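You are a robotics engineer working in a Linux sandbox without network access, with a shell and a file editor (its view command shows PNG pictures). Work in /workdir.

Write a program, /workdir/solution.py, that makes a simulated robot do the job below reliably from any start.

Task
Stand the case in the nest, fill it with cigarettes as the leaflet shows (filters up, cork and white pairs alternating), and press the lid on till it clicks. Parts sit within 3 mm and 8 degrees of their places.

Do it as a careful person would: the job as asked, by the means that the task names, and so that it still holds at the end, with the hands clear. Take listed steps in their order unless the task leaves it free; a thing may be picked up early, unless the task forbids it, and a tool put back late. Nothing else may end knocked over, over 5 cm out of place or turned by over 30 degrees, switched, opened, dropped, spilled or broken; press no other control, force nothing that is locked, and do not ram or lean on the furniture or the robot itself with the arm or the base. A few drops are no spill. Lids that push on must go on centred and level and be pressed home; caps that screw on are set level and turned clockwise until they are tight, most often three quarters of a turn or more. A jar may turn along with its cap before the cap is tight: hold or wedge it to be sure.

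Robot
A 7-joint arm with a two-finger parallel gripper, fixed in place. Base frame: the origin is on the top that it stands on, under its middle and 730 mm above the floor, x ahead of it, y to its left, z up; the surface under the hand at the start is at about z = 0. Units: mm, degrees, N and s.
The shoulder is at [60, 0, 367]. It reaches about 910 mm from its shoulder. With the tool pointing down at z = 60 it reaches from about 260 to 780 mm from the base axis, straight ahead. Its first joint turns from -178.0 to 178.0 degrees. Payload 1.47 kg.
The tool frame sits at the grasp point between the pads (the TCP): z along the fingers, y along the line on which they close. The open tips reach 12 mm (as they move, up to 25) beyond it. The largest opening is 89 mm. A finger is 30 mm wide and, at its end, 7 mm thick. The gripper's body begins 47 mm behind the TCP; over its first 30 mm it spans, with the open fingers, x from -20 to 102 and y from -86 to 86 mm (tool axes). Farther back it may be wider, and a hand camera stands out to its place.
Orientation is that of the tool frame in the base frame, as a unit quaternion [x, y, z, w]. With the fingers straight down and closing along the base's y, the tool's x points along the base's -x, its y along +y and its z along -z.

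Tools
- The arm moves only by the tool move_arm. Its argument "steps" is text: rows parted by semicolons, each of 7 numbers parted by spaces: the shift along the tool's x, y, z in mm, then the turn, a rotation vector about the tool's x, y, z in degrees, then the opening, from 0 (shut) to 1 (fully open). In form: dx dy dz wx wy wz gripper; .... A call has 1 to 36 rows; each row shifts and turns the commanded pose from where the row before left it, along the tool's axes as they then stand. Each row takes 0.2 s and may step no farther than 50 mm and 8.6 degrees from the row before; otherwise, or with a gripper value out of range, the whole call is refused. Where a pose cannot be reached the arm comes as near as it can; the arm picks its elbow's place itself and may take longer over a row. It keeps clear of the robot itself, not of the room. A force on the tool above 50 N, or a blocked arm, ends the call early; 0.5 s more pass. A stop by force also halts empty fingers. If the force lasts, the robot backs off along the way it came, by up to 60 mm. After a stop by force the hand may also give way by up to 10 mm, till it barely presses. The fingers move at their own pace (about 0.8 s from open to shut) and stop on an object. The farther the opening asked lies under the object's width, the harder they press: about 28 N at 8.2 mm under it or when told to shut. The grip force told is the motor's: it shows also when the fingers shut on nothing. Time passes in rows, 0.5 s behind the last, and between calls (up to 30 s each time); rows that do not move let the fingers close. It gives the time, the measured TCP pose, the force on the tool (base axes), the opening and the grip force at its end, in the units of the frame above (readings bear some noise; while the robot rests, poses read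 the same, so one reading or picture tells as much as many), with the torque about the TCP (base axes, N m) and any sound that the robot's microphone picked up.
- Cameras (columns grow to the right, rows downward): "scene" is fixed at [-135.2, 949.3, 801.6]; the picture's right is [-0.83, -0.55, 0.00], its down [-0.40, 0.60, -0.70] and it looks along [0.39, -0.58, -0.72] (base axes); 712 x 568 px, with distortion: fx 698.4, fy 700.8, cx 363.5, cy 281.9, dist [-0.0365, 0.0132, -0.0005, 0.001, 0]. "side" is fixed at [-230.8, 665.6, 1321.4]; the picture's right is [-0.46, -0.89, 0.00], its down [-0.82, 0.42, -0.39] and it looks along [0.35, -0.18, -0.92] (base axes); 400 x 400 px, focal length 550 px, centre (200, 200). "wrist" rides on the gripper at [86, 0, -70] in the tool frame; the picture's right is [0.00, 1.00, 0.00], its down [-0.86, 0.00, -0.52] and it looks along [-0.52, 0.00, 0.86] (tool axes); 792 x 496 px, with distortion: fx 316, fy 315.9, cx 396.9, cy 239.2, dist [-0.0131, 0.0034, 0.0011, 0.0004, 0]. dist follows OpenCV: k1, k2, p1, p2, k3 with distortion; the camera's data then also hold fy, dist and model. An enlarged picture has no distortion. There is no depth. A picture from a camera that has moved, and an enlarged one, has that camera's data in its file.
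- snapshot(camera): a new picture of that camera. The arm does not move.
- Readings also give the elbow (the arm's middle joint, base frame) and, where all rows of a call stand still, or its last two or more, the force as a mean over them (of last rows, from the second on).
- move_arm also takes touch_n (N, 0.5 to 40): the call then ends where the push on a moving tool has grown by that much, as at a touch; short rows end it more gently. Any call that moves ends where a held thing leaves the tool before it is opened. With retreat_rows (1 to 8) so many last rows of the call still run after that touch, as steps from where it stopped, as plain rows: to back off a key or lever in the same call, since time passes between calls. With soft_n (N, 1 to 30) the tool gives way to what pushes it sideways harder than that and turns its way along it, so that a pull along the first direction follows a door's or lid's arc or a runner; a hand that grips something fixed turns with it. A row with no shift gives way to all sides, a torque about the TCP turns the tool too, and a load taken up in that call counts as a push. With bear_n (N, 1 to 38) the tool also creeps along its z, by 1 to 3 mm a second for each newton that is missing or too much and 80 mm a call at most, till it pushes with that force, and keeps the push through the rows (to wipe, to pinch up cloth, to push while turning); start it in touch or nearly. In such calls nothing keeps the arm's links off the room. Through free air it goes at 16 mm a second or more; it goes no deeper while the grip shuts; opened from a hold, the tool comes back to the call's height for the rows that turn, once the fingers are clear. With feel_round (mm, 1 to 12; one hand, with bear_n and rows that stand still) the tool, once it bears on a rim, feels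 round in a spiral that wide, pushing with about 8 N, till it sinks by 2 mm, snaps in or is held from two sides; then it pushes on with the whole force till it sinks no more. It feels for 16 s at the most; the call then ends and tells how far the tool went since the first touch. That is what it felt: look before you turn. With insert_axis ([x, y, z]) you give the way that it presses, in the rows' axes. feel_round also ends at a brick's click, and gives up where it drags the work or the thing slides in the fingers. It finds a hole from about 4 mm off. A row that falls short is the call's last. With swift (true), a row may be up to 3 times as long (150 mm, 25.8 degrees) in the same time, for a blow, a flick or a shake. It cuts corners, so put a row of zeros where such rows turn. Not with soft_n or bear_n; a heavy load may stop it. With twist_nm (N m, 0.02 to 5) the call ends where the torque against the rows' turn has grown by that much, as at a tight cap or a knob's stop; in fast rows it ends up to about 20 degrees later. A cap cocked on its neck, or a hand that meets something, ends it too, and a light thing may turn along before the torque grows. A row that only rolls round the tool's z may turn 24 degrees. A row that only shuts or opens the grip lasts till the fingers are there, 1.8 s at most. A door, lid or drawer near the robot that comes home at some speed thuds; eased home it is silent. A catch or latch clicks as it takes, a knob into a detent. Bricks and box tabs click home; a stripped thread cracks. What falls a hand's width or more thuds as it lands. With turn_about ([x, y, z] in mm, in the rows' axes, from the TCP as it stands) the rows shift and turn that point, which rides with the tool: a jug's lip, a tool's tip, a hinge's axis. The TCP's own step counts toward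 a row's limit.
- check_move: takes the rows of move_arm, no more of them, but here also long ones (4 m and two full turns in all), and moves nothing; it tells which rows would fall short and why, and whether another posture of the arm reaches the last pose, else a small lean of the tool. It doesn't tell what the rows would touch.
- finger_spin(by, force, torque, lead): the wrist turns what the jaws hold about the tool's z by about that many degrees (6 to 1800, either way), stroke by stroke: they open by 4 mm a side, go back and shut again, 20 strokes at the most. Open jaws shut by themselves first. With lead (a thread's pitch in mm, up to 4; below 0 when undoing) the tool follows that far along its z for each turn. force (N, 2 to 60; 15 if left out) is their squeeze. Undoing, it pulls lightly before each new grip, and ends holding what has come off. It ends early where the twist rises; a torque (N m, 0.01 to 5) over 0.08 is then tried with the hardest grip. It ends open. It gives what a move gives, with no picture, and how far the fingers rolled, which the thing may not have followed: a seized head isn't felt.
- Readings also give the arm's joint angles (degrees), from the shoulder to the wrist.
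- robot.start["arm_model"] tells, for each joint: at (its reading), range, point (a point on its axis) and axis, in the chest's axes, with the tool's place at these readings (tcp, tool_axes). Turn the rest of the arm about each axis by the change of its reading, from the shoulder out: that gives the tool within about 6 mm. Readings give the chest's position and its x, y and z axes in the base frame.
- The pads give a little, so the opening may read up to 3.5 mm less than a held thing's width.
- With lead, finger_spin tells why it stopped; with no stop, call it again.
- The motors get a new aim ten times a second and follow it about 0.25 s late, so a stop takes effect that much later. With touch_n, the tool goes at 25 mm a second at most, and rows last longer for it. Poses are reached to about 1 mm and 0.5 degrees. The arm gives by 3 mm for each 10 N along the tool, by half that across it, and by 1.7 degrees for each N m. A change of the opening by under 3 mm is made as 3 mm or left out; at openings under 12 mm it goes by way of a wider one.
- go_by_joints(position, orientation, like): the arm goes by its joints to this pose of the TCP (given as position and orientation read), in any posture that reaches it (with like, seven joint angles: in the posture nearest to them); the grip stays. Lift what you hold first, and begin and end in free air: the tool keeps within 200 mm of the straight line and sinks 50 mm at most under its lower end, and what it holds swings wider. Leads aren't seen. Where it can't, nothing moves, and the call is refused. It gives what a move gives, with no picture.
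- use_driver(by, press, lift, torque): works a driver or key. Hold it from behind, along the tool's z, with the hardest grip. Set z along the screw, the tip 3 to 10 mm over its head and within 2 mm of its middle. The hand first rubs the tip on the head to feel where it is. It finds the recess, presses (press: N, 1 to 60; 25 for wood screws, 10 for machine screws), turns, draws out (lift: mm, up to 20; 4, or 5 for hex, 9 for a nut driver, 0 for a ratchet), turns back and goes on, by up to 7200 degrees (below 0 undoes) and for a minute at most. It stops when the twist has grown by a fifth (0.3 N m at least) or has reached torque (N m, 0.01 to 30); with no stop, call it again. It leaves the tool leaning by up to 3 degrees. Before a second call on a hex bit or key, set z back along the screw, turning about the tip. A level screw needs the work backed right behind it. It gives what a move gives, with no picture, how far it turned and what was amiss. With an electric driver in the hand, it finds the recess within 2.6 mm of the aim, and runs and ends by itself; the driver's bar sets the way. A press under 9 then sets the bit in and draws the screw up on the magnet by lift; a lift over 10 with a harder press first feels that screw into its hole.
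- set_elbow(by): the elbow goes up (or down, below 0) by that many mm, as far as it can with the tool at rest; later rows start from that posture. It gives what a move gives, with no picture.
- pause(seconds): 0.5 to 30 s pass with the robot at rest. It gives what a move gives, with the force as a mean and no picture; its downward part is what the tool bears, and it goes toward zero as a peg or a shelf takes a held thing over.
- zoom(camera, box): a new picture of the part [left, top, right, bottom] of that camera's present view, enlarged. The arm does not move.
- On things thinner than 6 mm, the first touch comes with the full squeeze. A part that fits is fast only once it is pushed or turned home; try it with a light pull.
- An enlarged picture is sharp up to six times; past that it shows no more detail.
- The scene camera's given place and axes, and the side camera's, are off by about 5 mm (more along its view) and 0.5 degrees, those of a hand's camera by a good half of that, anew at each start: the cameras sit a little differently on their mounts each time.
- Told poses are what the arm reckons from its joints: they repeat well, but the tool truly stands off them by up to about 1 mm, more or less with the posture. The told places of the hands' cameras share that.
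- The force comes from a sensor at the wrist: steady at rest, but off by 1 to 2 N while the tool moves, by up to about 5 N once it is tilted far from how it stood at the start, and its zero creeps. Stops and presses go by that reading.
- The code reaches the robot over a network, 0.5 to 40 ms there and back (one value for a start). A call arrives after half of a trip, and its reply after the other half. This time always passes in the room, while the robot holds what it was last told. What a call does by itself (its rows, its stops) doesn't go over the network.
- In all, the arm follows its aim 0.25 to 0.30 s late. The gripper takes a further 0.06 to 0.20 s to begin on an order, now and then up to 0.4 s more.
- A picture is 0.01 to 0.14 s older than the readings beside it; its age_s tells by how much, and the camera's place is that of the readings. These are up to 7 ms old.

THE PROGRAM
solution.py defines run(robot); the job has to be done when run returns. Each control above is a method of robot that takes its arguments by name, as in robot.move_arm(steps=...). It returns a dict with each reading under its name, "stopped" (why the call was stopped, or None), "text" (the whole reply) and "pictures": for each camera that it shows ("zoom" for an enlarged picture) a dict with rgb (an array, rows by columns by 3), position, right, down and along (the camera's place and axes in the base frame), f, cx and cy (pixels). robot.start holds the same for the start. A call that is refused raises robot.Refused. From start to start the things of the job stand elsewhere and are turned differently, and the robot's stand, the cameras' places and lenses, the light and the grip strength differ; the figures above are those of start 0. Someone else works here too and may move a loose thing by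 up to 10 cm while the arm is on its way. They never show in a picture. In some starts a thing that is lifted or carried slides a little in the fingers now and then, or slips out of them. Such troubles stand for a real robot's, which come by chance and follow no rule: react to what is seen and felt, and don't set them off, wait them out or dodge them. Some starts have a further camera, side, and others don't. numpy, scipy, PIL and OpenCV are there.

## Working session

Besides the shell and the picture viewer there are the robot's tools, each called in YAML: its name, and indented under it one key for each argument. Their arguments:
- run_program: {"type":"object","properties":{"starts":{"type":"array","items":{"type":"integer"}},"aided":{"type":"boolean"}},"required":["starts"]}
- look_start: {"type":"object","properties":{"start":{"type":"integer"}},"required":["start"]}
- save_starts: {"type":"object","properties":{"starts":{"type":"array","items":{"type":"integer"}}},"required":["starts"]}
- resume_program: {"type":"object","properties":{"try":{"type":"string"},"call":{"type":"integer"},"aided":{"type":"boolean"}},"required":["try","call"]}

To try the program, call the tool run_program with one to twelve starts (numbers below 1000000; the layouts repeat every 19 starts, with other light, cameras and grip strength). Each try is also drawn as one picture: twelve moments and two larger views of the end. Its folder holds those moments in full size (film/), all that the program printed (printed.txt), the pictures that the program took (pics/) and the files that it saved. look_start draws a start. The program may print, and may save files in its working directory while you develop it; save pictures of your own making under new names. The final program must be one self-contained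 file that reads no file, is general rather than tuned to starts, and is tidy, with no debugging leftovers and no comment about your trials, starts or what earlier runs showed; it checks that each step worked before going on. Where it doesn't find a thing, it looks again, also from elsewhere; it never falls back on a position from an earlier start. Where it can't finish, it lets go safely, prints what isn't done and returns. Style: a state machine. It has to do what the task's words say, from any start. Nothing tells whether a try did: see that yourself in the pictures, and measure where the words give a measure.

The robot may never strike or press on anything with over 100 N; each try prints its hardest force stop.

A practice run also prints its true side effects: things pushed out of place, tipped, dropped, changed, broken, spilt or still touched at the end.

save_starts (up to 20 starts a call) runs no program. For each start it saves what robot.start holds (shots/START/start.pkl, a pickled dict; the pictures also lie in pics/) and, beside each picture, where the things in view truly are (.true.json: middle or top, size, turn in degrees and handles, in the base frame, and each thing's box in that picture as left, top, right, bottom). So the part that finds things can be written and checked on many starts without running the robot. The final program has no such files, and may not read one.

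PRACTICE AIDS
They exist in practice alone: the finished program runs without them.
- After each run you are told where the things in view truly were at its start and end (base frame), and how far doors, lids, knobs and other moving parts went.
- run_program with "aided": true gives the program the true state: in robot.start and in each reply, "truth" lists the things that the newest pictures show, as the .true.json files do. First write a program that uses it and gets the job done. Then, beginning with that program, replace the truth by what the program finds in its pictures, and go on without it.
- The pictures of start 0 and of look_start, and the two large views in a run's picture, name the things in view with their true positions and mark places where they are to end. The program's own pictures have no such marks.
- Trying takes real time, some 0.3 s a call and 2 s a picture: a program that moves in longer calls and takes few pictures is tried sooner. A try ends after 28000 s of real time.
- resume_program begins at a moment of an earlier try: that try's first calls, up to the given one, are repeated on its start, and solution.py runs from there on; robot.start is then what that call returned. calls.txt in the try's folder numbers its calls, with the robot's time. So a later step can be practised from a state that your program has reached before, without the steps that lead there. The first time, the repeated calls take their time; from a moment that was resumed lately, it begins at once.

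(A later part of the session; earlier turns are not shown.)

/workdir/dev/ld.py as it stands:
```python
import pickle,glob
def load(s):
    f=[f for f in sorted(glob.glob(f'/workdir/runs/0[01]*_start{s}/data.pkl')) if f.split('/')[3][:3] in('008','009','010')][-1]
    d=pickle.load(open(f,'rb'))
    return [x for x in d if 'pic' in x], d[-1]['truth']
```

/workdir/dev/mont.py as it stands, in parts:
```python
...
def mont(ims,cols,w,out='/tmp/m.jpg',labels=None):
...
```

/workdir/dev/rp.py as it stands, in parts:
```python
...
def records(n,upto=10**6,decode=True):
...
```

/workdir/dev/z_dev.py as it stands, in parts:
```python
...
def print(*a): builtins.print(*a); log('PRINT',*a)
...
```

View /workdir/runs/015_start4/film.png

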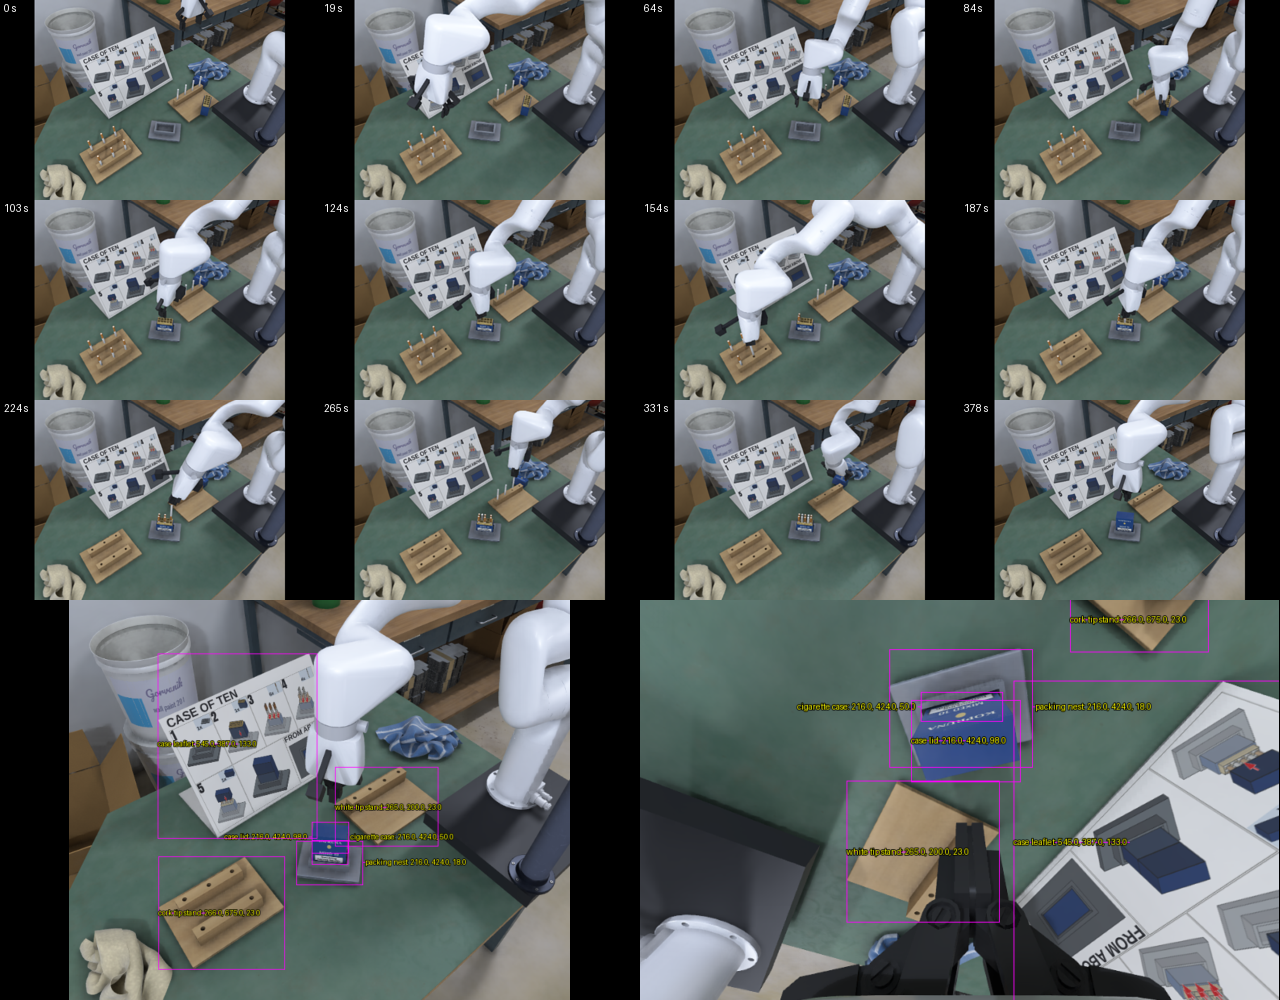

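```bash
cd /workdir/dev; python - <<'E'
import rp,collections
for s in (4,0,1,3,5,6):
    R=rp.records(f'015_start{s}',decode=False)
    c=collections.Counter(l.split(':')[0][:60] for n,k,r in R for l in r.get('text','').split('\n'))
    if s==4: base=set(c); print(c)
    else: print(s,set(c)-base)
R=rp.records('015_start4',decode=False)
for i in (233,234,235,242,243,244,245,246,247):
    T=R[i][2].get('truth'); T=T['things'] if isinstance(T,dict) else T
    print(i,[{a:b for a,b in t.items() if a not in('box',)} for t in T if 'lid' in t['name']])
print(R[247][2]['truth'].keys() if isinstance(R[247][2]['truth'],dict) else '')
E
cat ../runs/015_start4/printed.txt | tail -3; tail -12 ../runs/015_start4/calls.txt
```

```text
Counter({'clock': 162, 'position': 162, 'orientation': 162, 'contact_force': 162, 'moment': 162, 'width': 162, 'gripper_force': 162, 'joint angles': 162, 'elbow': 162, 'chest position': 162, 'chest axes': 162, "joints allow a turn about the tool's z of": 160, 'mean force': 30, '5.98 times; it has an f, cx and cy of its own': 15, 'taken': 8, '2.61 times; it has an f, cx and cy of its own': 3, '2.14 times; it has an f, cx and cy of its own': 2, '2.55 times; it has an f, cx and cy of its own': 2, '1.67 times; it has an f, cx and cy of its own': 2, '3.65 times; it has an f, cx and cy of its own': 2, '2.42 times; it has an f, cx and cy of its own': 2, '5.60 times; it has an f, cx and cy of its own': 2, '2.49 times; it has an f, cx and cy of its own': 2, '5.69 times; it has an f, cx and cy of its own': 2, '3.67 times; it has an f, cx and cy of its own': 2, '1.62 times; it has an f, cx and cy of its own': 1, '1.61 times; it has an f, cx and cy of its own': 1, '2.34 times; it has an f, cx and cy of its own': 1, '1.46 times; it has an f, cx and cy of its own':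 1, '2.20 times; it has an f, cx and cy of its own': 1, '5.11 times; it has an f, cx and cy of its own': 1, '2.17 times; it has an f, cx and cy of its own': 1, '6.02 times; it has an f, cx and cy of its own': 1, 'stopped in row 9': 1, '2.15 times; it has an f, cx and cy of its own': 1, '3.69 times; it has an f, cx and cy of its own': 1, '2.32 times; it has an f, cx and cy of its own': 1, '5.56 times; it has an f, cx and cy of its own': 1, '2.47 times; it has an f, cx and cy of its own': 1, '2.70 times; it has an f, cx and cy of its own': 1, '5.88 times; it has an f, cx and cy of its own': 1, '3.08 times; it has an f, cx and cy of its own': 1, '4.39 times; it has an f, cx and cy of its own': 1, '2.89 times; it has an f, cx and cy of its own': 1, '4.44 times; it has an f, cx and cy of its own': 1, '2.54 times; it has an f, cx and cy of its own': 1, '2.58 times; it has an f, cx and cy of its own': 1, '2.96 times; it has an f, cx and cy of its own': 1, '5.77 times; it has an f, cx and cy of its own': 1, '2.48 times; it has an f, cx and cy of its own': 1, '2.84 times; it has an f, cx and cy of its own': 1, '5.57 times; it has an f, cx and cy of its own': 1, '2.56 times; it has an f, cx and cy of its own': 1, '3.15 times; it has an f, cx and cy of its own': 1, '2.18 times; it has an f, cx and cy of its own': 1, '2.28 times; it has an f, cx and cy of its own': 1, '2.95 times; it has an f, cx and cy of its own': 1, '3.66 times; it has an f, cx and cy of its own': 1, '2.27 times; it has an f, cx and cy of its own': 1, '2.38 times; it has an f, cx and cy of its own': 1, '3.01 times; it has an f, cx and cy of its own': 1, '1.91 times; it has an f, cx and cy of its own': 1, '1.94 times; it has an f, cx and cy of its own': 1, '2.79 times; it has an f, cx and cy of its own': 1, '1.98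 times; it has an f, cx and cy of its own': 1, '2.02 times; it has an f, cx and cy of its own': 1, '2.83 times; it has an f, cx and cy of its own': 1, '2.24 times; it has an f, cx and cy of its own': 1, '3.12 times; it has an f, cx and cy of its own': 1, 'stopped in row 12': 1, '2.60 times; it has an f, cx and cy of its own': 1, '2.12 times; it has an f, cx and cy of its own': 1, 'stopped in row 7': 1, 'heard': 1, '2.13 times; it has an f, cx and cy of its own': 1})
0 {'3.51 times; it has an f, cx and cy of its own', '1.52 times; it has an f, cx and cy of its own', '1.86 times; it has an f, cx and cy of its own', '4.49 times; it has an f, cx and cy of its own', '2.93 times; it has an f, cx and cy of its own', '4.34 times; it has an f, cx and cy of its own', '4.84 times; it has an f, cx and cy of its own', '3.73 times; it has an f, cx and cy of its own', '1.84 times; it has an f, cx and cy of its own', '5.97 times; it has an f, cx and cy of its own', '1.93 times; it has an f, cx and cy of its own', '3.55 times; it has an f, cx and cy of its own', '3.44 times; it has an f, cx and cy of its own', '1.88 times; it has an f, cx and cy of its own', '2.72 times; it has an f, cx and cy of its own', '3.60 times; it has an f, cx and cy of its own', '1.76 times; it has an f, cx and cy of its own', '2.29 times; it has an f, cx and cy of its own', '3.57 times; it has an f, cx and cy of its own', '2.01 times; it has an f, cx and cy of its own', '2.36 times; it has an f, cx and cy of its own', '3.64 times; it has an f, cx and cy of its own', '1.64 times; it has an f, cx and cy of its own', '2.43 times; it has an f, cx and cy of its own', '5.19 times; it has an f, cx and cy of its own', '1.60 times; it has an f, cx and cy of its own', '3.59 times; it has an f, cx and cy of its own', '2.39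 times; it has an f, cx and cy of its own', '4.90 times; it has an f, cx and cy of its own', '3.53 times; it has an f, cx and cy of its own', '2.00 times; it has an f, cx and cy of its own', '4.27 times; it has an f, cx and cy of its own', '2.22 times; it has an f, cx and cy of its own', '2.82 times; it has an f, cx and cy of its own', '3.09 times; it has an f, cx and cy of its own', '1.37 times; it has an f, cx and cy of its own', '2.57 times; it has an f, cx and cy of its own', '3.02 times; it has an f, cx and cy of its own', '5.31 times; it has an f, cx and cy of its own', '2.31 times; it has an f, cx and cy of its own', '5.38 times; it has an f, cx and cy of its own', 'stopped in row 17', '3.52 times; it has an f, cx and cy of its own', '1.81 times; it has an f, cx and cy of its own', '4.97 times; it has an f, cx and cy of its own', '3.04 times; it has an f, cx and cy of its own', '1.90 times; it has an f, cx and cy of its own'}
1 {'1.56 times; it has an f, cx and cy of its own', '1.47 times; it has an f, cx and cy of its own', '2.16 times; it has an f, cx and cy of its own', '2.91 times; it has an f, cx and cy of its own', '1.71 times; it has an f, cx and cy of its own', '2.26 times; it has an f, cx and cy of its own', '5.97 times; it has an f, cx and cy of its own', '1.65 times; it has an f, cx and cy of its own', '3.46 times; it has an f, cx and cy of its own', '2.51 times; it has an f, cx and cy of its own', '2.97 times; it has an f, cx and cy of its own', '2.29 times; it has an f, cx and cy of its own', '1.79 times; it has an f, cx and cy of its own', '3.57 times; it has an f, cx and cy of its own', '2.71 times; it has an f, cx and cy of its own', 'stopped in row 6', '6.03 times; it has an f, cx and cy of its own', '2.94 times; it has an f, cx and cy of its own',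 '2.40 times; it has an f, cx and cy of its own', '3.54 times; it has an f, cx and cy of its own', '1.60 times; it has an f, cx and cy of its own', '3.49 times; it has an f, cx and cy of its own', '3.59 times; it has an f, cx and cy of its own', '3.35 times; it has an f, cx and cy of its own', '2.73 times; it has an f, cx and cy of its own', '3.43 times; it has an f, cx and cy of its own', '4.65 times; it has an f, cx and cy of its own', '3.37 times; it has an f, cx and cy of its own', 'stopped in row 5', '3.10 times; it has an f, cx and cy of its own', '2.00 times; it has an f, cx and cy of its own', '2.09 times; it has an f, cx and cy of its own', '1.78 times; it has an f, cx and cy of its own', '1.83 times; it has an f, cx and cy of its own', '2.86 times; it has an f, cx and cy of its own', '2.99 times; it has an f, cx and cy of its own', '3.62 times; it has an f, cx and cy of its own', '2.07 times; it has an f, cx and cy of its own', '2.57 times; it has an f, cx and cy of its own', '1.80 times; it has an f, cx and cy of its own', '2.44 times; it has an f, cx and cy of its own', '2.87 times; it has an f, cx and cy of its own', 'stopped in row 17', '3.52 times; it has an f, cx and cy of its own', '3.70 times; it has an f, cx and cy of its own', '2.67 times; it has an f, cx and cy of its own', '3.41 times; it has an f, cx and cy of its own', '3.56 times; it has an f, cx and cy of its own'}
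3 {'', '1.47 times; it has an f, cx and cy of its own', '2.76 times; it has an f, cx and cy of its own', '5.82 times; it has an f, cx and cy of its own', '1.86 times; it has an f, cx and cy of its own', '5.92 times; it has an f, cx and cy of its own', '2.16 times; it has an f, cx and cy of its own', '2.11 times; it has an f, cx and cy of its own', '3.06 times; it has an f, cx and cy of its own', '2.91 times; it has an f, cx and cy of its own', '2.26 times; it has an f, cx and cy of its own', '2.53 times; it has an f, cx and cy of its own', '1.84 times; it has an f, cx and cy of its own', '4.77 times; it has an f, cx and cy of its own', '3.23 times; it has an f, cx and cy of its own', '3.60 times; it has an f, cx and cy of its own', '1.76 times; it has an f, cx and cy of its own', '1.79 times; it has an f, cx and cy of its own', '3.64 times; it has an f, cx and cy of its own', '4.83 times; it has an f, cx and cy of its own', '2.50 times; it has an f, cx and cy of its own', '2.40 times; it has an f, cx and cy of its own', '1.60 times; it has an f, cx and cy of its own', '3.59 times; it has an f, cx and cy of its own', '2.62 times; it has an f, cx and cy of its own', '3.53 times; it has an f, cx and cy of its own', '2.00 times; it has an f, cx and cy of its own', '2.09 times; it has an f, cx and cy of its own', '2.21 times; it has an f, cx and cy of its own', '3.41 times; it has an f, cx and cy of its own', '2.22 times; it has an f, cx and cy of its own', '5.34 times; it has an f, cx and cy of its own', '3.62 times; it has an f, cx and cy of its own', '4.87 times; it has an f, cx and cy of its own', '2.57 times; it has an f, cx and cy of its own', '5.22 times; it has an f, cx and cy of its own', '5.38 times; it has an f, cx and cy of its own', 'stopped in row 17', '3.52 times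; it has an f, cx and cy of its own', '1.81 times; it has an f, cx and cy of its own', '3.04 times; it has an f, cx and cy of its own', '5.04 times; it has an f, cx and cy of its own', '2.67 times; it has an f, cx and cy of its own', '2.23 times; it has an f, cx and cy of its own', '1.59 times; it has an f, cx and cy of its own', '2.88 times; it has an f, cx and cy of its own', '2.08 times; it has an f, cx and cy of its own'}
5 {'3.72 times; it has an f, cx and cy of its own', '3.38 times; it has an f, cx and cy of its own', '2.16 times; it has an f, cx and cy of its own', '3.85 times; it has an f, cx and cy of its own', '4.61 times; it has an f, cx and cy of its own', '1.65 times; it has an f, cx and cy of its own', '1.84 times; it has an f, cx and cy of its own', '3.55 times; it has an f, cx and cy of its own', '3.50 times; it has an f, cx and cy of its own', '3.60 times; it has an f, cx and cy of its own', '3.34 times; it has an f, cx and cy of its own', '3.03 times; it has an f, cx and cy of its own', '2.46 times; it has an f, cx and cy of its own', '3.57 times; it has an f, cx and cy of its own', '4.21 times; it has an f, cx and cy of its own', '4.47 times; it has an f, cx and cy of its own', '3.05 times; it has an f, cx and cy of its own', '2.40 times; it has an f, cx and cy of its own', '4.20 times; it has an f, cx and cy of its own', '1.48 times; it has an f, cx and cy of its own', '2.43 times; it has an f, cx and cy of its own', '1.60 times; it has an f, cx and cy of its own', '3.63 times; it has an f, cx and cy of its own', '3.59 times; it has an f, cx and cy of its own', '3.49 times; it has an f, cx and cy of its own', '2.62 times; it has an f, cx and cy of its own', '2.52 times; it has an f, cx and cy of its own', '2.39 times; it has an f, cx and cy of its own',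 '3.53 times; it has an f, cx and cy of its own', '4.54 times; it has an f, cx and cy of its own', '3.43 times; it has an f, cx and cy of its own', '5.23 times; it has an f, cx and cy of its own', '3.68 times; it has an f, cx and cy of its own', '5.83 times; it has an f, cx and cy of its own', '2.09 times; it has an f, cx and cy of its own', '1.92 times; it has an f, cx and cy of its own', '2.77 times; it has an f, cx and cy of its own', '4.31 times; it has an f, cx and cy of its own', '2.22 times; it has an f, cx and cy of its own', '5.72 times; it has an f, cx and cy of its own', '5.27 times; it has an f, cx and cy of its own', '2.82 times; it has an f, cx and cy of its own', '5.35 times; it has an f, cx and cy of its own', '5.51 times; it has an f, cx and cy of its own', '3.62 times; it has an f, cx and cy of its own', '3.61 times; it has an f, cx and cy of its own', '2.31 times; it has an f, cx and cy of its own', '2.44 times; it has an f, cx and cy of its own', '5.50 times; it has an f, cx and cy of its own', '3.84 times; it has an f, cx and cy of its own', '4.57 times; it has an f, cx and cy of its own', 'stopped in row 17', '2.33 times; it has an f, cx and cy of its own', '2.25 times; it has an f, cx and cy of its own', '3.52 times; it has an f, cx and cy of its own', '1.89 times; it has an f, cx and cy of its own', '1.81 times; it has an f, cx and cy of its own', '2.23 times; it has an f, cx and cy of its own', '3.56 times; it has an f, cx and cy of its own'}
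6 {'3.51 times; it has an f, cx and cy of its own', '3.38 times; it has an f, cx and cy of its own', '4.26 times; it has an f, cx and cy of its own', '2.16 times; it has an f, cx and cy of its own', '2.91 times; it has an f, cx and cy of its own', '2.26 times; it has an f, cx and cy of its own', '5.97 times; it has an f, cx and cy of its own', '2.92 times; it has an f, cx and cy of its own', '3.44 times; it has an f, cx and cy of its own', '2.78 times; it has an f, cx and cy of its own', '3.03 times; it has an f, cx and cy of its own', '2.41 times; it has an f, cx and cy of its own', '2.29 times; it has an f, cx and cy of its own', '3.57 times; it has an f, cx and cy of its own', '3.64 times; it has an f, cx and cy of its own', '2.71 times; it has an f, cx and cy of its own', '3.54 times; it has an f, cx and cy of its own', '2.65 times; it has an f, cx and cy of its own', '3.13 times; it has an f, cx and cy of its own', '4.41 times; it has an f, cx and cy of its own', '4.36 times; it has an f, cx and cy of its own', '3.53 times; it has an f, cx and cy of its own', '5.52 times; it has an f, cx and cy of its own', '3.43 times; it has an f, cx and cy of its own', '3.37 times; it has an f, cx and cy of its own', '2.09 times; it has an f, cx and cy of its own', '3.40 times; it has an f, cx and cy of its own', '1.83 times; it has an f, cx and cy of its own', '4.32 times; it has an f, cx and cy of its own', '2.19 times; it has an f, cx and cy of its own', '3.62 times; it has an f, cx and cy of its own', '4.87 times; it has an f, cx and cy of its own', '2.57 times; it has an f, cx and cy of its own', '2.31 times; it has an f, cx and cy of its own', '2.44 times; it has an f, cx and cy of its own', '2.87 times; it has an f, cx and cy of its own', '2.37 times; it has an f, cx and cy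 of its own', '3.52 times; it has an f, cx and cy of its own', '5.78 times; it has an f, cx and cy of its own', '4.29 times; it has an f, cx and cy of its own', '1.89 times; it has an f, cx and cy of its own', '3.41 times; it has an f, cx and cy of its own', '1.53 times; it has an f, cx and cy of its own', '2.88 times; it has an f, cx and cy of its own', '2.08 times; it has an f, cx and cy of its own'}
233 [{'name': 'case lid', 'centre': [216.0, 423.0, 101.0], 'size': [72.0, 35.0, 48.0], 'yaw': 45.0, 'tilt': 4, 'foot_top_z': [76.0, 127.0]}]
234 [{'name': 'case lid', 'centre': [215.0, 424.0, 99.0], 'size': [72.0, 35.0, 48.0], 'yaw': 45.0, 'tilt': 0, 'foot_top_z': [75.0, 123.0]}]
235 [{'name': 'case lid', 'centre': [215.0, 424.0, 99.0], 'size': [72.0, 35.0, 48.0], 'yaw': 45.0, 'tilt': 0, 'foot_top_z': [75.0, 123.0]}]
242 [{'name': 'case lid', 'centre': [216.0, 425.0, 99.0], 'size': [72.0, 35.0, 48.0], 'yaw': 45.0, 'tilt': 0, 'foot_top_z': [75.0, 123.0]}]
243 [{'name': 'case lid', 'centre': [216.0, 425.0, 99.0], 'size': [72.0, 35.0, 48.0], 'yaw': 45.0, 'tilt': 1, 'foot_top_z': [75.0, 123.0]}]
244 [{'name': 'case lid', 'centre': [215.0, 425.0, 98.0], 'size': [72.0, 35.0, 48.0], 'yaw': 45.0, 'tilt': 1, 'foot_top_z': [74.0, 123.0]}]
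245 [{'name': 'case lid', 'centre': [215.0, 426.0, 98.0], 'size': [72.0, 35.0, 48.0], 'yaw': 45.0, 'tilt': 1, 'foot_top_z': [74.0, 123.0]}]
246 [{'name': 'case lid', 'centre': [215.0, 426.0, 98.0], 'size': [72.0, 35.0, 48.0], 'yaw': 45.0, 'tilt': 2, 'foot_top_z': [74.0, 123.0]}]
247 [{'name': 'case lid', 'centre': [216.0, 424.0, 98.0], 'size': [72.0, 35.0, 48.0], 'yaw': 45.0, 'tilt': 0, 'foot_top_z': [74.0, 122.0]}]

38 121.24136013499785 [ -4.6 -13.7  38.4] 0
(np.float64(1.3492932713625272), np.float64(1.2930997278782428), np.float64(0.795232252245062))
calls 252 cpu 50 mem 240
240 359.5 s move_arm
241 361.1 s move_arm
242 363.1 s move_arm
243 365.3 s move_arm
244 367.4 s move_arm
245 369.6 s move_arm
246 371.7 s move_arm
247 372.9 s move_arm
248 374.2 s move_arm
249 374.3 s zoom
250 377.7 s move_arm
251 377.7 s zoom
```

```bash
cd /workdir/runs; for s in 0 1 3; do echo == $s; grep -B3 -A1 PRINT 015_start$s/log.txt | grep -v '^--' | cut -c1-150 | head -24; done
```

```text
== 0
[129] lowered cork cigarette [288.2 486.1  42.1] [-0.3  0.2 -0.5]
[131] let go
[132] confirm cork cigarette [288.5 485.5  68.9] tilt 0.4 moved [-0.3  0.6  0. ] 0.8deg q0.92 m-0.00 err [-0.5 -0.5  0.9] tilt 0
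[132] PRINT fill: the cork cigarette is not where it was seen
[138] identify cork cigarette [288.9 485.3  68.8] tilt 0.7 moved [ 0.1  0.3 -0. ] 1.0deg q0.92 m0.52 err [-0.1 -0.7  0.8] tilt 0
[186] lowered white cigarette [255.5 467.5  43.2] [ 0.3 -0.2  0.2]
[188] let go
[189] confirm white cigarette [255.5 468.5  68.1] tilt 0.1 moved [-0.1  0.7 -0.5] 0.4deg q1.00 m-0.06 err [-1.5 -0.5  0.1] tilt 0
[189] PRINT fill: the white cigarette is not where it was seen
[195] identify white cigarette [256.3 468.9  69.7] tilt 0.4 moved [0.7 1.  1.1] 0.8deg q0.93 m0.28 err [-0.7 -0.1  1.7] tilt 0
[204] identify white cigarette [261.6 528.5   8.9] tilt 87.8 moved [ 6.9  7.4 -2.6] 4.8deg q0.57 m0.54 err [  4.6  59.5 -59.1] tilt 0
[204] choose white cigarette 24 NONE 0.1s
[204] choose white cigarette 24 NONE 0.1s
[204] PRINT fill: the white cigarette cannot be taken
[210] identify white cigarette [261.6 528.7   9. ] tilt 87.2 moved [0.  0.1 0.1] 1.0deg q0.61 m0.40 err [  4.6  59.7 -59. ] tilt 0
[219] identify white cigarette [251.3 524.2  12.1] tilt 78.1 moved [-4.6  4.5  4.5] 13.0deg q0.43 m0.83 err [ -5.7  55.2 -55.9] tilt 0
[223] identify white cigarette [228.9 505.7   7.8] tilt 86.3 moved [-1.  -0.4 -0.2] 1.1deg q0.43 m1.00 err [-28.1  36.7 -60.2] tilt 0
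[227] identify white cigarette [314.2 507.7  10.8] tilt 91.7 moved [-3.8 -0.3  0.6] 1.6deg q0.33 m0.92 err [ 57.2  38.7 -57.2] tilt 0
[238] PRINT fill: the white cigarette is not to be found
[242] PRINT fill: the white cigarette is not to be found
== 1
[26] PRINT calibrate: the nest is not where it was seen
[32] identify nest [236.8 338.8  16.9] tilt 0.4 moved [-0.1 -2.2 -1.1] 179.7deg q0.78 m0.98 err [ 1.8 -0.2 -1.1] tilt 0
[158] confirm case [236.9 341.1  50.9] tilt 1.3 moved [-0.2  0.7  0. ] 0.0deg q0.94 m0.87 err [0.9 2.1 0.9] tilt 0
[159]   held(2) cork cigarette [233.3 364.5 144.3] tilt 1.3 moved [-0.2 -0.2 -0.6] 0.0deg q0.66 m0.80 err [ 0.3  2.5 -1.7] tilt 3
[160]   REPLY move_arm stopped in row 5: touch; the commanded pose now lies on the row's line, as far along as th [233.3, 366.7, 191.1] | [] [-0.8, -0
[161] PRINT fill: the cork cigarette does not go in
[167] identify cork cigarette [234.7 392.5  13.2] tilt 94.5 moved [   1.2   25.6 -120.5] 103.7deg q0.14 m0.91 err [  2.7  27.5 -54.8] tilt 0
[201] identify cork cigarette [208.8 397.4  14.3] tilt 90.1 moved [-16.3  -5.1   3.8] 109.8deg q0.15 m0.30 err [-23.2  32.4 -53.7] tilt 0
[205] identify cork cigarette [242.5 398.4   5.8] tilt 95.9 moved [-18.9  -3.4  -4.9] 177.8deg q0.32 m0.64 err [ 10.5  33.4 -62.2] tilt 0
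[209] identify cork cigarette [186.5 296.1  11. ] tilt 96.0 moved [-1.5 -6.6 -2.7] 21.6deg q0.25 m0.36 err [-40.5 -17.9 -57. ] tilt 0
[209] PRINT fill: the cork cigarette is not to be found
[215] identify cork cigarette [234.7 395.   12.5] tilt 88.1 moved [   1.3   28.2 -121.2] 96.2deg q0.24 m0.99 err [  2.7  30.  -55.5] tilt 0
[247] identify cork cigarette [270.4 400.3  14.5] tilt 99.2 moved [-0.2  1.6  2.8] 15.8deg q0.26 m0.39 err [ 38.4  35.3 -53.5] tilt 0
[251] identify cork cigarette [250.5 402.   11.4] tilt 99.4 moved [18.4  2.3 -0.7] 162.9deg q0.26 m0.77 err [ 18.5  37.  -56.6] tilt 0
[256] identify cork cigarette [-285.5 -113.5    5.9] tilt 88.4 moved [ 34.8   0.9 -22.9] 167.8deg q0.30 m-0.10 err [-512.5 -427.5  -62.1] tilt 0
[256] PRINT fill: the cork cigarette is not to be found
[263] identify cork cigarette [237.  377.   14.1] tilt 93.1 moved [   3.6   10.2 -119.6] 178.2deg q0.37 m0.06 err [  5.   12.  -53.9] tilt 0
[272] identify cork cigarette [270.6 404.2  16.5] tilt 106.0 moved [2.4 3.1 6.6] 19.0deg q0.28 m0.34 err [ 38.6  39.2 -51.5] tilt 0
[289] identify cork cigarette [268.  386.5  13.8] tilt 89.0 moved [ -2.2 -12.3   4.6] 14.7deg q0.28 m0.38 err [ 36.   21.5 -54.2] tilt 0
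[293] identify cork cigarette [724.5 -72.   12.6] tilt 91.0 moved [ 26.9 -48.9  -4.3] 77.0deg q0.30 m-0.33 err [ 484.5 -385.   -55.4] tilt 0
[293] PRINT fill: the cork cigarette is not to be found
== 3
[32] choose case 2 NONE 0.1s
[32] choose case 36 NONE 0.1s
[32] choose case 24 NONE 0.0s
[32] PRINT seat_case: the case cannot be taken
[38] identify case [308.7 723.7  47.2] tilt 0.5 moved [0.2 0.3 0.9] 0.7deg q0.83 m0.67 err [ 0.7 -0.3  0.2] tilt 0
[173] lowered white cigarette [218.4 384.3  43.5] [0.4 0.3 0.6]
[175] let go
[176] confirm white cigarette [218.3 383.9  67.5] tilt 0.5 moved [ 0.3  0.4 -0.5] 0.4deg q1.00 m-0.03 err [ 0.3 -1.1 -0.5] tilt 0
[176] PRINT fill: the white cigarette is not where it was seen
[182] identify white cigarette [218.  384.   68.7] tilt 0.3 moved [-0.   0.5  0.7] 1.1deg q0.97 m0.20 err [ 0.  -1.   0.7] tilt 0
[195] identify white cigarette [230.2 306.5   2.6] tilt 77.9 moved [ -4.4  -1.3 -11.5] 175.6deg q0.70 m1.00 err [ 12.2 -78.5 -65.4] tilt 0
[195] choose white cigarette 24 NONE 0.3s
[195] choose white cigarette 24 NONE 0.2s
[195] PRINT fill: the white cigarette cannot be taken
[201] identify white cigarette [230.7 304.6   2.4] tilt 76.3 moved [ 0.5 -1.9 -0.2] 2.7deg q0.74 m1.00 err [ 12.7 -80.4 -65.6] tilt 0
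[201] choose white cigarette 24 NONE 0.3s
[201] choose white cigarette 24 NONE 0.2s
[201] PRINT fill: the white cigarette cannot be taken
[207] identify white cigarette [230.7 304.6   1.8] tilt 76.7 moved [-0.   0.  -0.6] 0.8deg q0.83 m1.00 err [ 12.7 -80.4 -66.2] tilt 0
[207] choose white cigarette 24 NONE 0.3s
[207] choose white cigarette 24 NONE 0.2s
[207] PRINT fill: the white cigarette cannot be taken
```

```bash
cd /workdir/dev; python - <<'E'
import rp
R=rp.records('015_start4',decode=False)
for i,(n,k,r) in enumerate(R):
    if 'heard' in r.get('text',''): print(i,[l for l in r['text'].split('\n') if 'heard' in l], r.get('heard'), list(r.keys()))
E
cd ../runs; echo == 1; sed -n '1,8p' 015_start1/log.txt | cut -c1-140; awk -F'[][]' '$2>=135 && $2<=161' 015_start1/log.txt | cut -c1-140; for s in 5 6; do echo == $s; grep -B2 PRINT 015_start$s/log.txt | grep -v '^--' | cut -c1-140 | head -9; done; head -20 015_start5/log.txt | cut -c1-140
```

```text
244 ['heard: snap'] snap ['stopped', 'text', 'clock', 'position', 'orientation', 'contact_force', 'mean force', 'moment', 'width', 'gripper_force', 'joint angles', 'elbow', "joints allow a turn about the tool's z of", 'chest position', 'chest axes', 'heard', 'truth', 'pictures']
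== 1
[26] PRINT calibrate: the nest is not where it was seen
[32] identify nest [236.8 338.8  16.9] tilt 0.4 moved [-0.1 -2.2 -1.1] 179.7deg q0.78 m0.98 err [ 1.8 -0.2 -1.1] tilt 0
[43] scene cal nest [236.  340.2  18.1] tilt 0.0 moved [-0. -0. -0.] 0.0deg q0.97 m1.00 err [1.  1.2 0.1] tilt 0
[43]   cam [-2.7  1.5 -1.1] [ 1.  3. -2.]
[47] identify case [269.3 162.   47.7] tilt 0.6 moved [0.9 0.1 5.1] 2.3deg q0.91 m0.68 err [0.3 2.  0.7] tilt 0
[47] choose case 2 w72 lean 15/15 head 11/-7 to [236.  340.2  14.1] 0.0s
[49] confirm case [269.9 161.8  47.9] tilt 0.5 moved [ 0.6 -0.2  0.2] 0.7deg q0.99 m0.73 err [0.9 1.8 0.9] tilt 0
[51] grip True 71.2
[135] grip True 7.7
[139] confirm case [237.2 340.7  50.8] tilt 1.1 moved [0.2 0.4 0. ] 0.2deg q0.91 m0.85 err [1.2 2.7 0.8] tilt 0
[140]   held(2) cork cigarette [231.4 363.3 183.9] tilt 2.2 moved [-1.3 -2.8  0.2] 3.1deg q0.58 m0.65 err [ 1.4  3.3 -0.1] tilt 1
[143] confirm case [237.  340.3  50.8] tilt 1.2 moved [-0.2 -0.3  0.1] 0.1deg q0.97 m0.87 err [1.  2.3 0.8] tilt 0
[144]   held(2) cork cigarette [233.4 365.8 144.4] tilt 1.0 moved [-0.4 -0.7 -1.2] 0.0deg q0.61 m0.65 err [ 0.4  3.8 -0.6] tilt 4
[145]   REPLY move_arm stopped in row 5: touch; the commanded pose now lies on the row's line, as far along as th [233.3, 364.4, 191.0] | []
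[148] confirm case [236.9 340.5  50.9] tilt 1.2 moved [-0.1  0.1  0.1] 0.1deg q0.95 m0.78 err [0.9 2.5 0.9] tilt 0
[149]   held(2) cork cigarette [232.7 366.1 145.4] tilt 1.6 moved [-0.3 -0.3 -0.1] 0.5deg q0.70 m0.76 err [ 0.7  3.1 -0.6] tilt 4
[150]   REPLY move_arm stopped in row 5: touch; the commanded pose now lies on the row's line, as far along as th [232.8, 365.2, 191.0] | []
[153] confirm case [237.1 340.4  50.9] tilt 1.3 moved [ 0.1 -0.   0. ] 0.1deg q0.96 m0.83 err [1.1 2.4 0.9] tilt 0
[154]   held(2) cork cigarette [233.7 366.1 145. ] tilt 1.2 moved [-0.1 -0.1 -0.3] 0.2deg q0.71 m0.80 err [ 0.7  2.1 -1. ] tilt 4
[155]   REPLY move_arm stopped in row 6: touch; the commanded pose now lies on the row's line, as far along as th [234.1, 365.9, 190.7] | []
[158] confirm case [236.9 341.1  50.9] tilt 1.3 moved [-0.2  0.7  0. ] 0.0deg q0.94 m0.87 err [0.9 2.1 0.9] tilt 0
[159]   held(2) cork cigarette [233.3 364.5 144.3] tilt 1.3 moved [-0.2 -0.2 -0.6] 0.0deg q0.66 m0.80 err [ 0.3  2.5 -1.7] tilt 3
[160]   REPLY move_arm stopped in row 5: touch; the commanded pose now lies on the row's line, as far along as th [233.3, 366.7, 191.1] | []
[161] PRINT fill: the cork cigarette does not go in
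== 5
[150] let go
[151] confirm cork cigarette [529.9 165.   69.1] tilt 0.1 moved [ 0.3  0.2 -0.1] 0.2deg q0.65 m-0.01 err [-0.1  1.   1.1] tilt 0
[151] PRINT fill: the cork cigarette is not where it was seen
[191] identify cork cigarette [574.6 177.6  14.8] tilt 97.2 moved [5.3 6.1 0.7] 36.9deg q0.24 m0.27 err [ 44.6  13.6 -53.2] tilt 0
[195] identify cork cigarette [557.9 151.2   5.4] tilt 92.8 moved [-4.7  9.2 -6. ] 23.2deg q0.71 m0.00 err [ 27.9 -12.8 -62.6] tilt 0
[195] PRINT fill: the cork cigarette is not to be found
[235] identify cork cigarette [558.5 151.9   4.7] tilt 88.8 moved [-3.4 12.4 -8.4] 40.5deg q0.48 m0.00 err [ 28.5 -12.1 -63.3] tilt 0
[239] identify cork cigarette [574.9 177.2  15.2] tilt 102.0 moved [ 5.2  4.8 -0.1] 21.4deg q0.27 m0.25 err [ 44.9  13.2 -52.8] tilt 0
[239] PRINT fill: the cork cigarette is not to be found
== 6
[100] choose cork cigarette 24 w8 lean 10/10 head 25/10 to [561.5  95.7  58.6] 0.0s
[102] confirm cork cigarette [698.2 260.2  61. ] tilt 0.0 moved [ 1.2 -0.2 -0. ] 0.0deg q0.51 m-0.14 err [ 6.2  3.2 -0. ] tilt 0
[102] PRINT fill: the cork cigarette is not where it was seen
[125] choose cork cigarette 24 w8 lean 10/10 head 25/10 to [536.7  81.7  58.3] 0.1s
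[127] confirm cork cigarette [688.8 356.7  61. ] tilt 0.0 moved [ 1.3 -0.3 -0. ] 0.0deg q0.47 m-0.14 err [ 5.8  2.7 -0. ] tilt 0
[127] PRINT fill: the cork cigarette is not where it was seen
[150] choose cork cigarette 24 w8 lean 20/20 head 25/40 to [547.3  74.2  58.5] 0.1s
[152] confirm cork cigarette [739.4 294.6  61. ] tilt 0.0 moved [ 0.3 -1.3 -0. ] 0.0deg q0.64 m-0.23 err [ 5.4  1.6 -0. ] tilt 0
[152] PRINT fill: the cork cigarette is not where it was seen
[3] untwist True
[6] untwist True
[29] scene cal nest [503.7 164.8  17.9] tilt 0.0 moved [ 0. -0. -0.] 0.0deg q0.88 m1.00 err [-0.3 -0.2 -0.1] tilt 0
[29]   cam [-2.6  2.6 -4.5] [-4.  6. -0.]
[33] identify case [ 364.  -144.5   17.7] tilt 90.2 moved [-3.   1.9  0.1] 1.3deg q0.73 m0.88 err [-1.   0.5 -0.3] tilt 90
[33] choose case 2 w72 lean 60/30 head 107/78 to [503.7 164.8  13.9] 0.2s
[35] confirm case [ 364.  -144.9   18.5] tilt 89.9 moved [-0.  -0.4  0.8] 0.6deg q0.80 m0.90 err [-1.   0.1  0.5] tilt 90
[37] grip True 70.8
[41] confirm nest [503.7 164.9  17.9] tilt 0.0 moved [0. 0. 0.] 0.1deg q0.89 m0.81 err [-0.3 -0.1 -0.1] tilt 0
[42]   held(2) case [504.1 164.8  86.3] tilt 0.6 moved [ 0.4 -0.1  0.2] 0.7deg q0.69 m0.83 err [0.1 0.8 0.3] tilt 0
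[43]   REPLY move_arm stopped in row 9: touch; the commanded pose now lies on the row's line, as far along as th [507.8, 182.5, 75.4] | [] [
[43] lowered case [504.2 164.7  15.1] [-0.1 -0.1  0.3]
[45] let go
[49] identify case [503.9 164.2  51.4] tilt 0.4 moved [-0.3 -0.7  0.3] 0.3deg q0.83 m0.85 err [-0.1  0.2  1.4] tilt 0
[49] choose cork cigarette 24 w8 lean 0/0 head 27/18 to [478.  163.1  59.3] 0.0s
[51] confirm cork cigarette [589.3 340.6  61. ] tilt 0.1 moved [-3.1 -2.5 -0. ] 0.1deg q0.99 m0.69 err [-0.7  0.6 -0. ] tilt 0
[53] grip True 7.7
[57] confirm case [503.7 164.1  51.4] tilt 0.4 moved [-0.2 -0.   0.1] 0.2deg q0.47 m0.70 err [-0.3  0.1  1.4] tilt 0
[58]   held(2) cork cigarette [478.  163.6 183.9] tilt 0.2 moved [0.6 0.5 1.3] 0.1deg q0.80 m0.84 err [0.  0.6 0.9] tilt 1
[61] confirm case [503.8 164.6  51.4] tilt 0.3 moved [ 0.1  0.5 -0.1] 0.1deg q0.61 m0.89 err [-0.2  0.6  1.4] tilt 0
```

```bash
cd /workdir/dev; cat t_util.py | head -50; cat mont.py; python - <<'E'
import rp,cv2
from mont import mont
A=rp.records('015_start1',160); ims=[list(A[i][2]['pictures'].values())[0]['rgb'] for i in (139,140,143,144)]
for i in range(134,146):
    T=A[i][2].get('truth'); 
    if T:
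        T=T['things'] if isinstance(T,dict) else T
        print(i,A[i][0],A[i][2].get('position'),A[i][2].get('width'),[(t['centre'],t['tilt'],t['yaw']) for t in T if 'cork-' in t['name'] and t['centre'][2]>70])
del A
B=rp.records('015_start6',103); ims.append(list(B[102][2]['pictures'].values())[0]['rgb']); del B
C=rp.records('015_start0',190); ims+= [list(C[i][2]['pictures'].values())[0]['rgb'] for i in (189,)]
mont(ims,3,560)
E
```

```text
from lib import *
from ld import load
from mont import mont
np.set_printoptions(linewidth=200,precision=2,suppress=True)
def views(s):
    d,t=load(s); W,S=Camera(),Camera()
    W.table=table_colour([View(x['pic'],W) for x in d if x['tag']=='survey']); S.table=table_colour([View(x['pic'],W) for x in d if x['tag']=='scene'])
    out={}
    for x in d:
        if x['tag'] in('scene','start'): v=View(x['pic'],S,[b.at(x['tool']) for b in finger_boxes(x['w'])+HAND_BODY])
        else: v=View(x['pic'],W,[b.at(x['tool']) for b in finger_boxes(x['w'])+HAND_BODY[:1]])
        v.tool=x['tool']; out.setdefault(x['tag'],[]).append(v)
    return out,t
def draw(v,items,im=None):
    im=v.rgb.copy() if im is None else im
    for sh,fr in items:
        if len(sh.sharp_edges) or isinstance(sh,Cigarette):
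            own,_=sh.outline(carry(inverse(fr),v.frame[:3,3]),False); P=carry(fr,own); ok=np.ones(len(P),bool)
            for b in sh.solids(fr): ok&=~b.hides(v.frame[:3,3],P,.8)
            for p in v.project(P[ok]): cv2.circle(im,tuple(int(c*16) for c in p),20,(255,0,0),-1,16,4)
        else:
            for b in sh.solids(fr):
                c=v.project(b.corners())
                for i,j in itertools.combinations(range(8),2):
                    if (i^j) in(1,2,4): cv2.line(im,tuple(c[i].astype(int)),tuple(c[j].astype(int)),(255,0,255),1)
    return im
def classes(v):
    names=['table','wood','grey','paper','gold','cork','blue','cloth']; cols=np.array([(0,120,0),(140,90,40),(120,120,120),(255,255,255),(255,230,0),(255,60,0),(0,0,255),(0,255,255),(0,0,0)],np.uint8)
    m=np.stack([v.paint(n)*(0.9 if n=='grey' else 1) for n in names]+[np.full(v.rgb.shape[:2],.15)])
    return cols[m.argmax(0)]
import sys,pickle,cv2,numpy as np
def mont(ims,cols,w,out='/tmp/m.jpg',labels=None):
    h=int(w*max(i.shape[0]/i.shape[1] for i in ims)); h=min(h,int(w*0.8)); o=[]
    for k,i in enumerate(ims):
        s=min(w/i.shape[1],h/i.shape[0]); r=cv2.resize(i,None,fx=s,fy=s,interpolation=cv2.INTER_AREA if s<1 else cv2.INTER_CUBIC)
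        c=np.zeros((h,w,3),np.uint8); c[:r.shape[0],:r.shape[1]]=r[:h,:w]
        if labels: cv2.putText(c,str(labels[k]),(3,16),0,.55,(255,255,0),2)
        o.append(c)
    while len(o)%cols: o.append(o[0]*0)
    cv2.imwrite(out,np.vstack([np.hstack(o[i:i+cols]) for i in range(0,len(o),cols)])[:,:,::-1],[1,90])
if __name__=='__main__':
    d=pickle.load(open(sys.argv[1],'rb')); idx=eval(sys.argv[2]) if sys.argv[2]!='all' else range(len(d))
    mont([d[i]['pic']['rgb'] for i in idx],int(sys.argv[3]),int(sys.argv[4]),labels=[f"{i} {d[i]['tag']}" for i in idx])
134 move_arm [216.3, 619.5, 116.5] 23.6 []
135 move_arm [217.0, 619.4, 116.5] 7.7 []
136 move_arm [216.6, 620.0, 166.8] 7.7 [([216.0, 615.0, 111.0], 0, 93.0)]
137 move_arm [232.2, 364.6, 239.6] 7.7 [([231.0, 360.0, 184.0], 1, 83.0)]
138 move_arm [231.3, 364.0, 239.2] 7.7 [([230.0, 360.0, 184.0], 1, 83.0)]
139 zoom None None [([230.0, 360.0, 184.0], 1, 83.0)]
140 zoom None None [([230.0, 360.0, 184.0], 1, 83.0)]
141 move_arm [232.1, 364.3, 238.6] 7.7 [([232.0, 363.0, 183.0], 4, 83.0)]
142 move_arm [232.7, 364.4, 200.8] 7.7 [([232.0, 363.0, 145.0], 4, 83.0)]
143 zoom None None [([232.0, 363.0, 145.0], 4, 83.0)]
144 zoom None None [([233.0, 362.0, 145.0], 4, 83.0)]
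145 move_arm [233.3, 364.4, 191.0] 7.7 [([233.0, 363.0, 135.0], 4, 83.0)]
```

View /tmp/m.jpg

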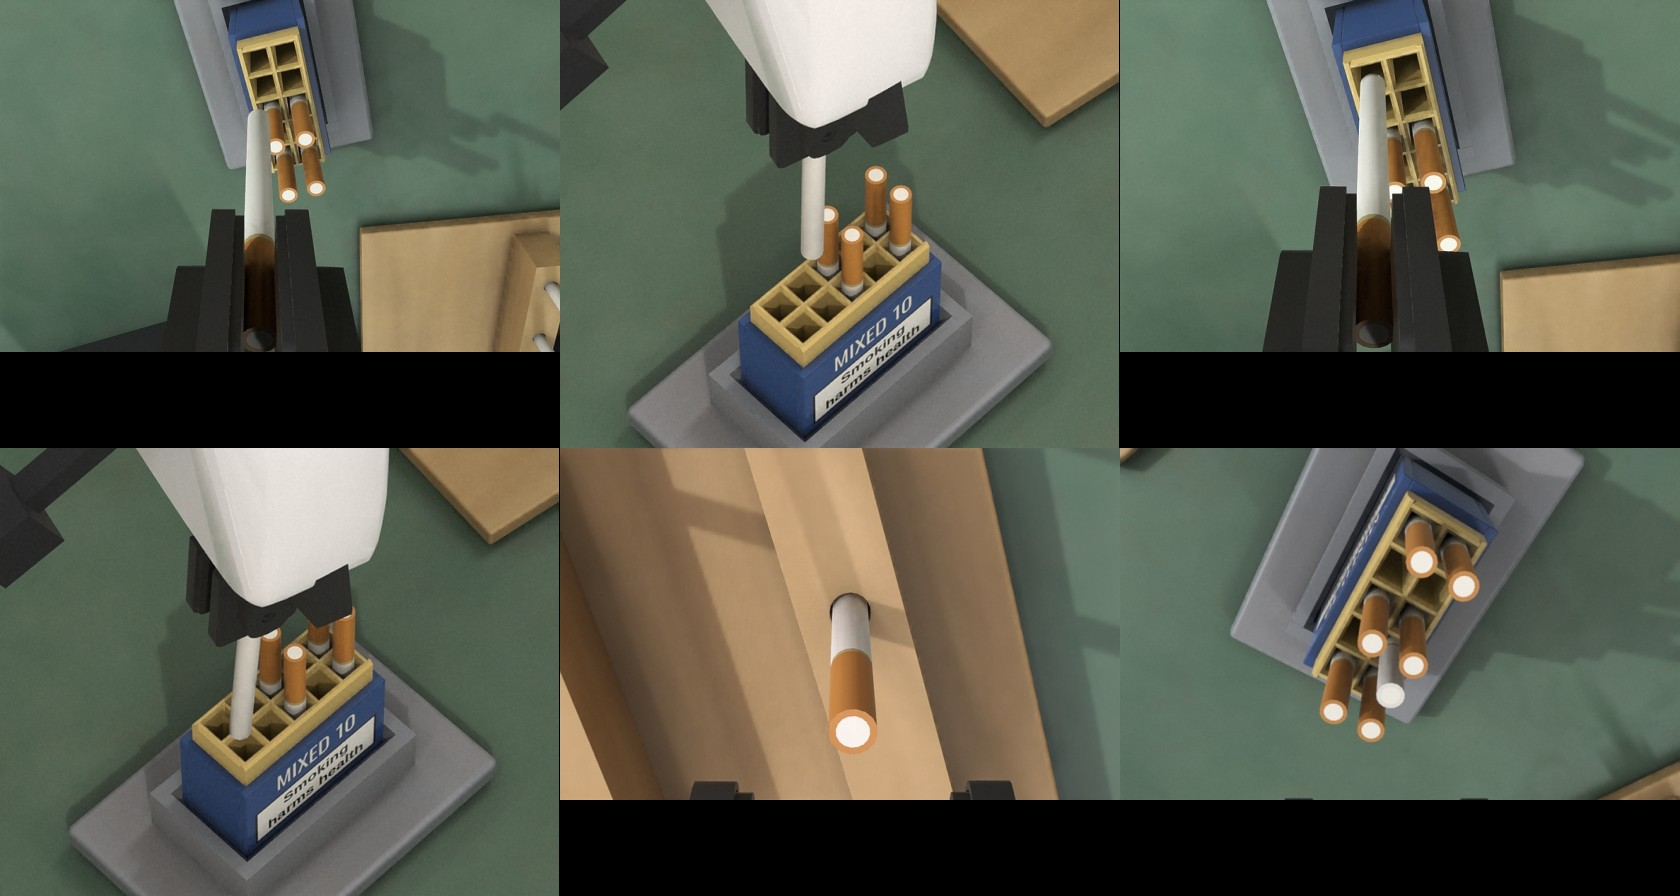

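```bash
cd /workdir/dev; cat > slides.py <<'E'
"""true in-hand changes and moved things in recorded aided tries"""
import sys,glob,rp,numpy as np
from scipy.spatial.transform import Rotation as Ro
np.set_printoptions(precision=1,suppress=True,linewidth=200)
for run in sorted(glob.glob(f'/workdir/runs/{sys.argv[1]}*')):
    R=rp.records(run.split('/')[-1],decode=False); last=None; out=[]; seen={}
    for i,(n,k,r) in enumerate(R):
        if 'position' not in r or 'truth' not in r: continue
        T=r['truth']; T=T['things'] if isinstance(T,dict) else T
        A=Ro.from_quat(r['orientation']).as_matrix(); p=np.array(r['position'])
        c=[(np.linalg.norm(np.array(t['centre'])-p),t) for t in T if 'centre' in t and ('tipped' in t['name'] or t['name'] in('case lid','cigarette case'))]
        held=r['gripper_force']>5 and r['width']>3 and c
        h=None
        if held:
            want=[x for x in c if ('tipped' in x[1]['name'])==(r['width']<15)]
            if last: d,h=min(want,key=lambda x:np.linalg.norm(A.T@(np.array(x[1]['centre'])-p)-last[0]),default=(0,None))
            else: d,h=min(want,key=lambda x:x[0],default=(0,None))
        if h:
            q=A.T@(np.array(h['centre'])-p)
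            if last and np.linalg.norm(q-last[0])>2.0 and np.linalg.norm(q-last[0])<40: out.append(f"  [{i}] {h['name'][:9]} slid {q-last[0]} tilt {last[1]}->{h['tilt']} {'STOP' if r['stopped'] else ''}")
            last=(q,h['tilt'])
        else: last=None
        for t in T:
            if 'centre' in t and 'tipped' not in t['name']:
                if t['name'] in seen and t is not h and np.linalg.norm(np.array(t['centre'])-seen[t['name']])>6 and not(held and r['width']>15): out.append(f"  [{i}] {t['name']} MOVED {seen[t['name']]} -> {t['centre']}")
                seen[t['name']]=np.array(t['centre'])
        if r.get('heard'): out.append(f"  [{i}] heard {r['heard']}")
    print(run.split('/')[-1]); print('\n'.join(out[:int(sys.argv[2]) if len(sys.argv)>2 else 12]))
E
python slides.py 015; grep -h "identify\|choose" ../runs/015_start7/log.txt | head -5 | cut -c1-140;  grep -h "identify\|choose" ../runs/015_start3/log.txt | head -7 | cut -c1-140
```

```text
015_start0

015_start1

015_start3

015_start4
  [229] case lid slid [-1.3  1.6 -0.1] tilt 73->1 
  [244] heard snap
015_start5

015_start6

015_start7

[31] identify case [216.3  71.3  49. ] tilt 0.4 moved [ 2.9 -1.2  3.4] 2.4deg q0.80 m0.71 err [-0.7 -0.7  2. ] tilt 0
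[31] choose case 2 NONE 0.1s
[31] choose case 36 NONE 0.1s
[31] choose case 24 NONE 0.1s
[37] identify case [216.   71.5  48.2] tilt 0.3 moved [-0.3  0.2 -0.8] 179.9deg q0.76 m0.68 err [-1.  -0.5  1.2] tilt 0
[32] identify case [308.5 723.4  46.3] tilt 0.7 moved [-1.3 -4.2 -2.8] 179.2deg q0.74 m0.67 err [ 0.5 -0.6 -0.7] tilt 0
[32] choose case 2 NONE 0.1s
[32] choose case 36 NONE 0.1s
[32] choose case 24 NONE 0.0s
[38] identify case [308.7 723.7  47.2] tilt 0.5 moved [0.2 0.3 0.9] 0.7deg q0.83 m0.67 err [ 0.7 -0.3  0.2] tilt 0
[38] choose case 2 w72 lean 15/15 head 93/6 to [225.2 370.7  14.1] 0.2s
[54] identify case [225.4 370.2  50.4] tilt 0.3 moved [ 0.5 -0.1 -0.2] 0.2deg q0.85 m0.86 err [ 0.4 -0.8  0.4] tilt 0
```

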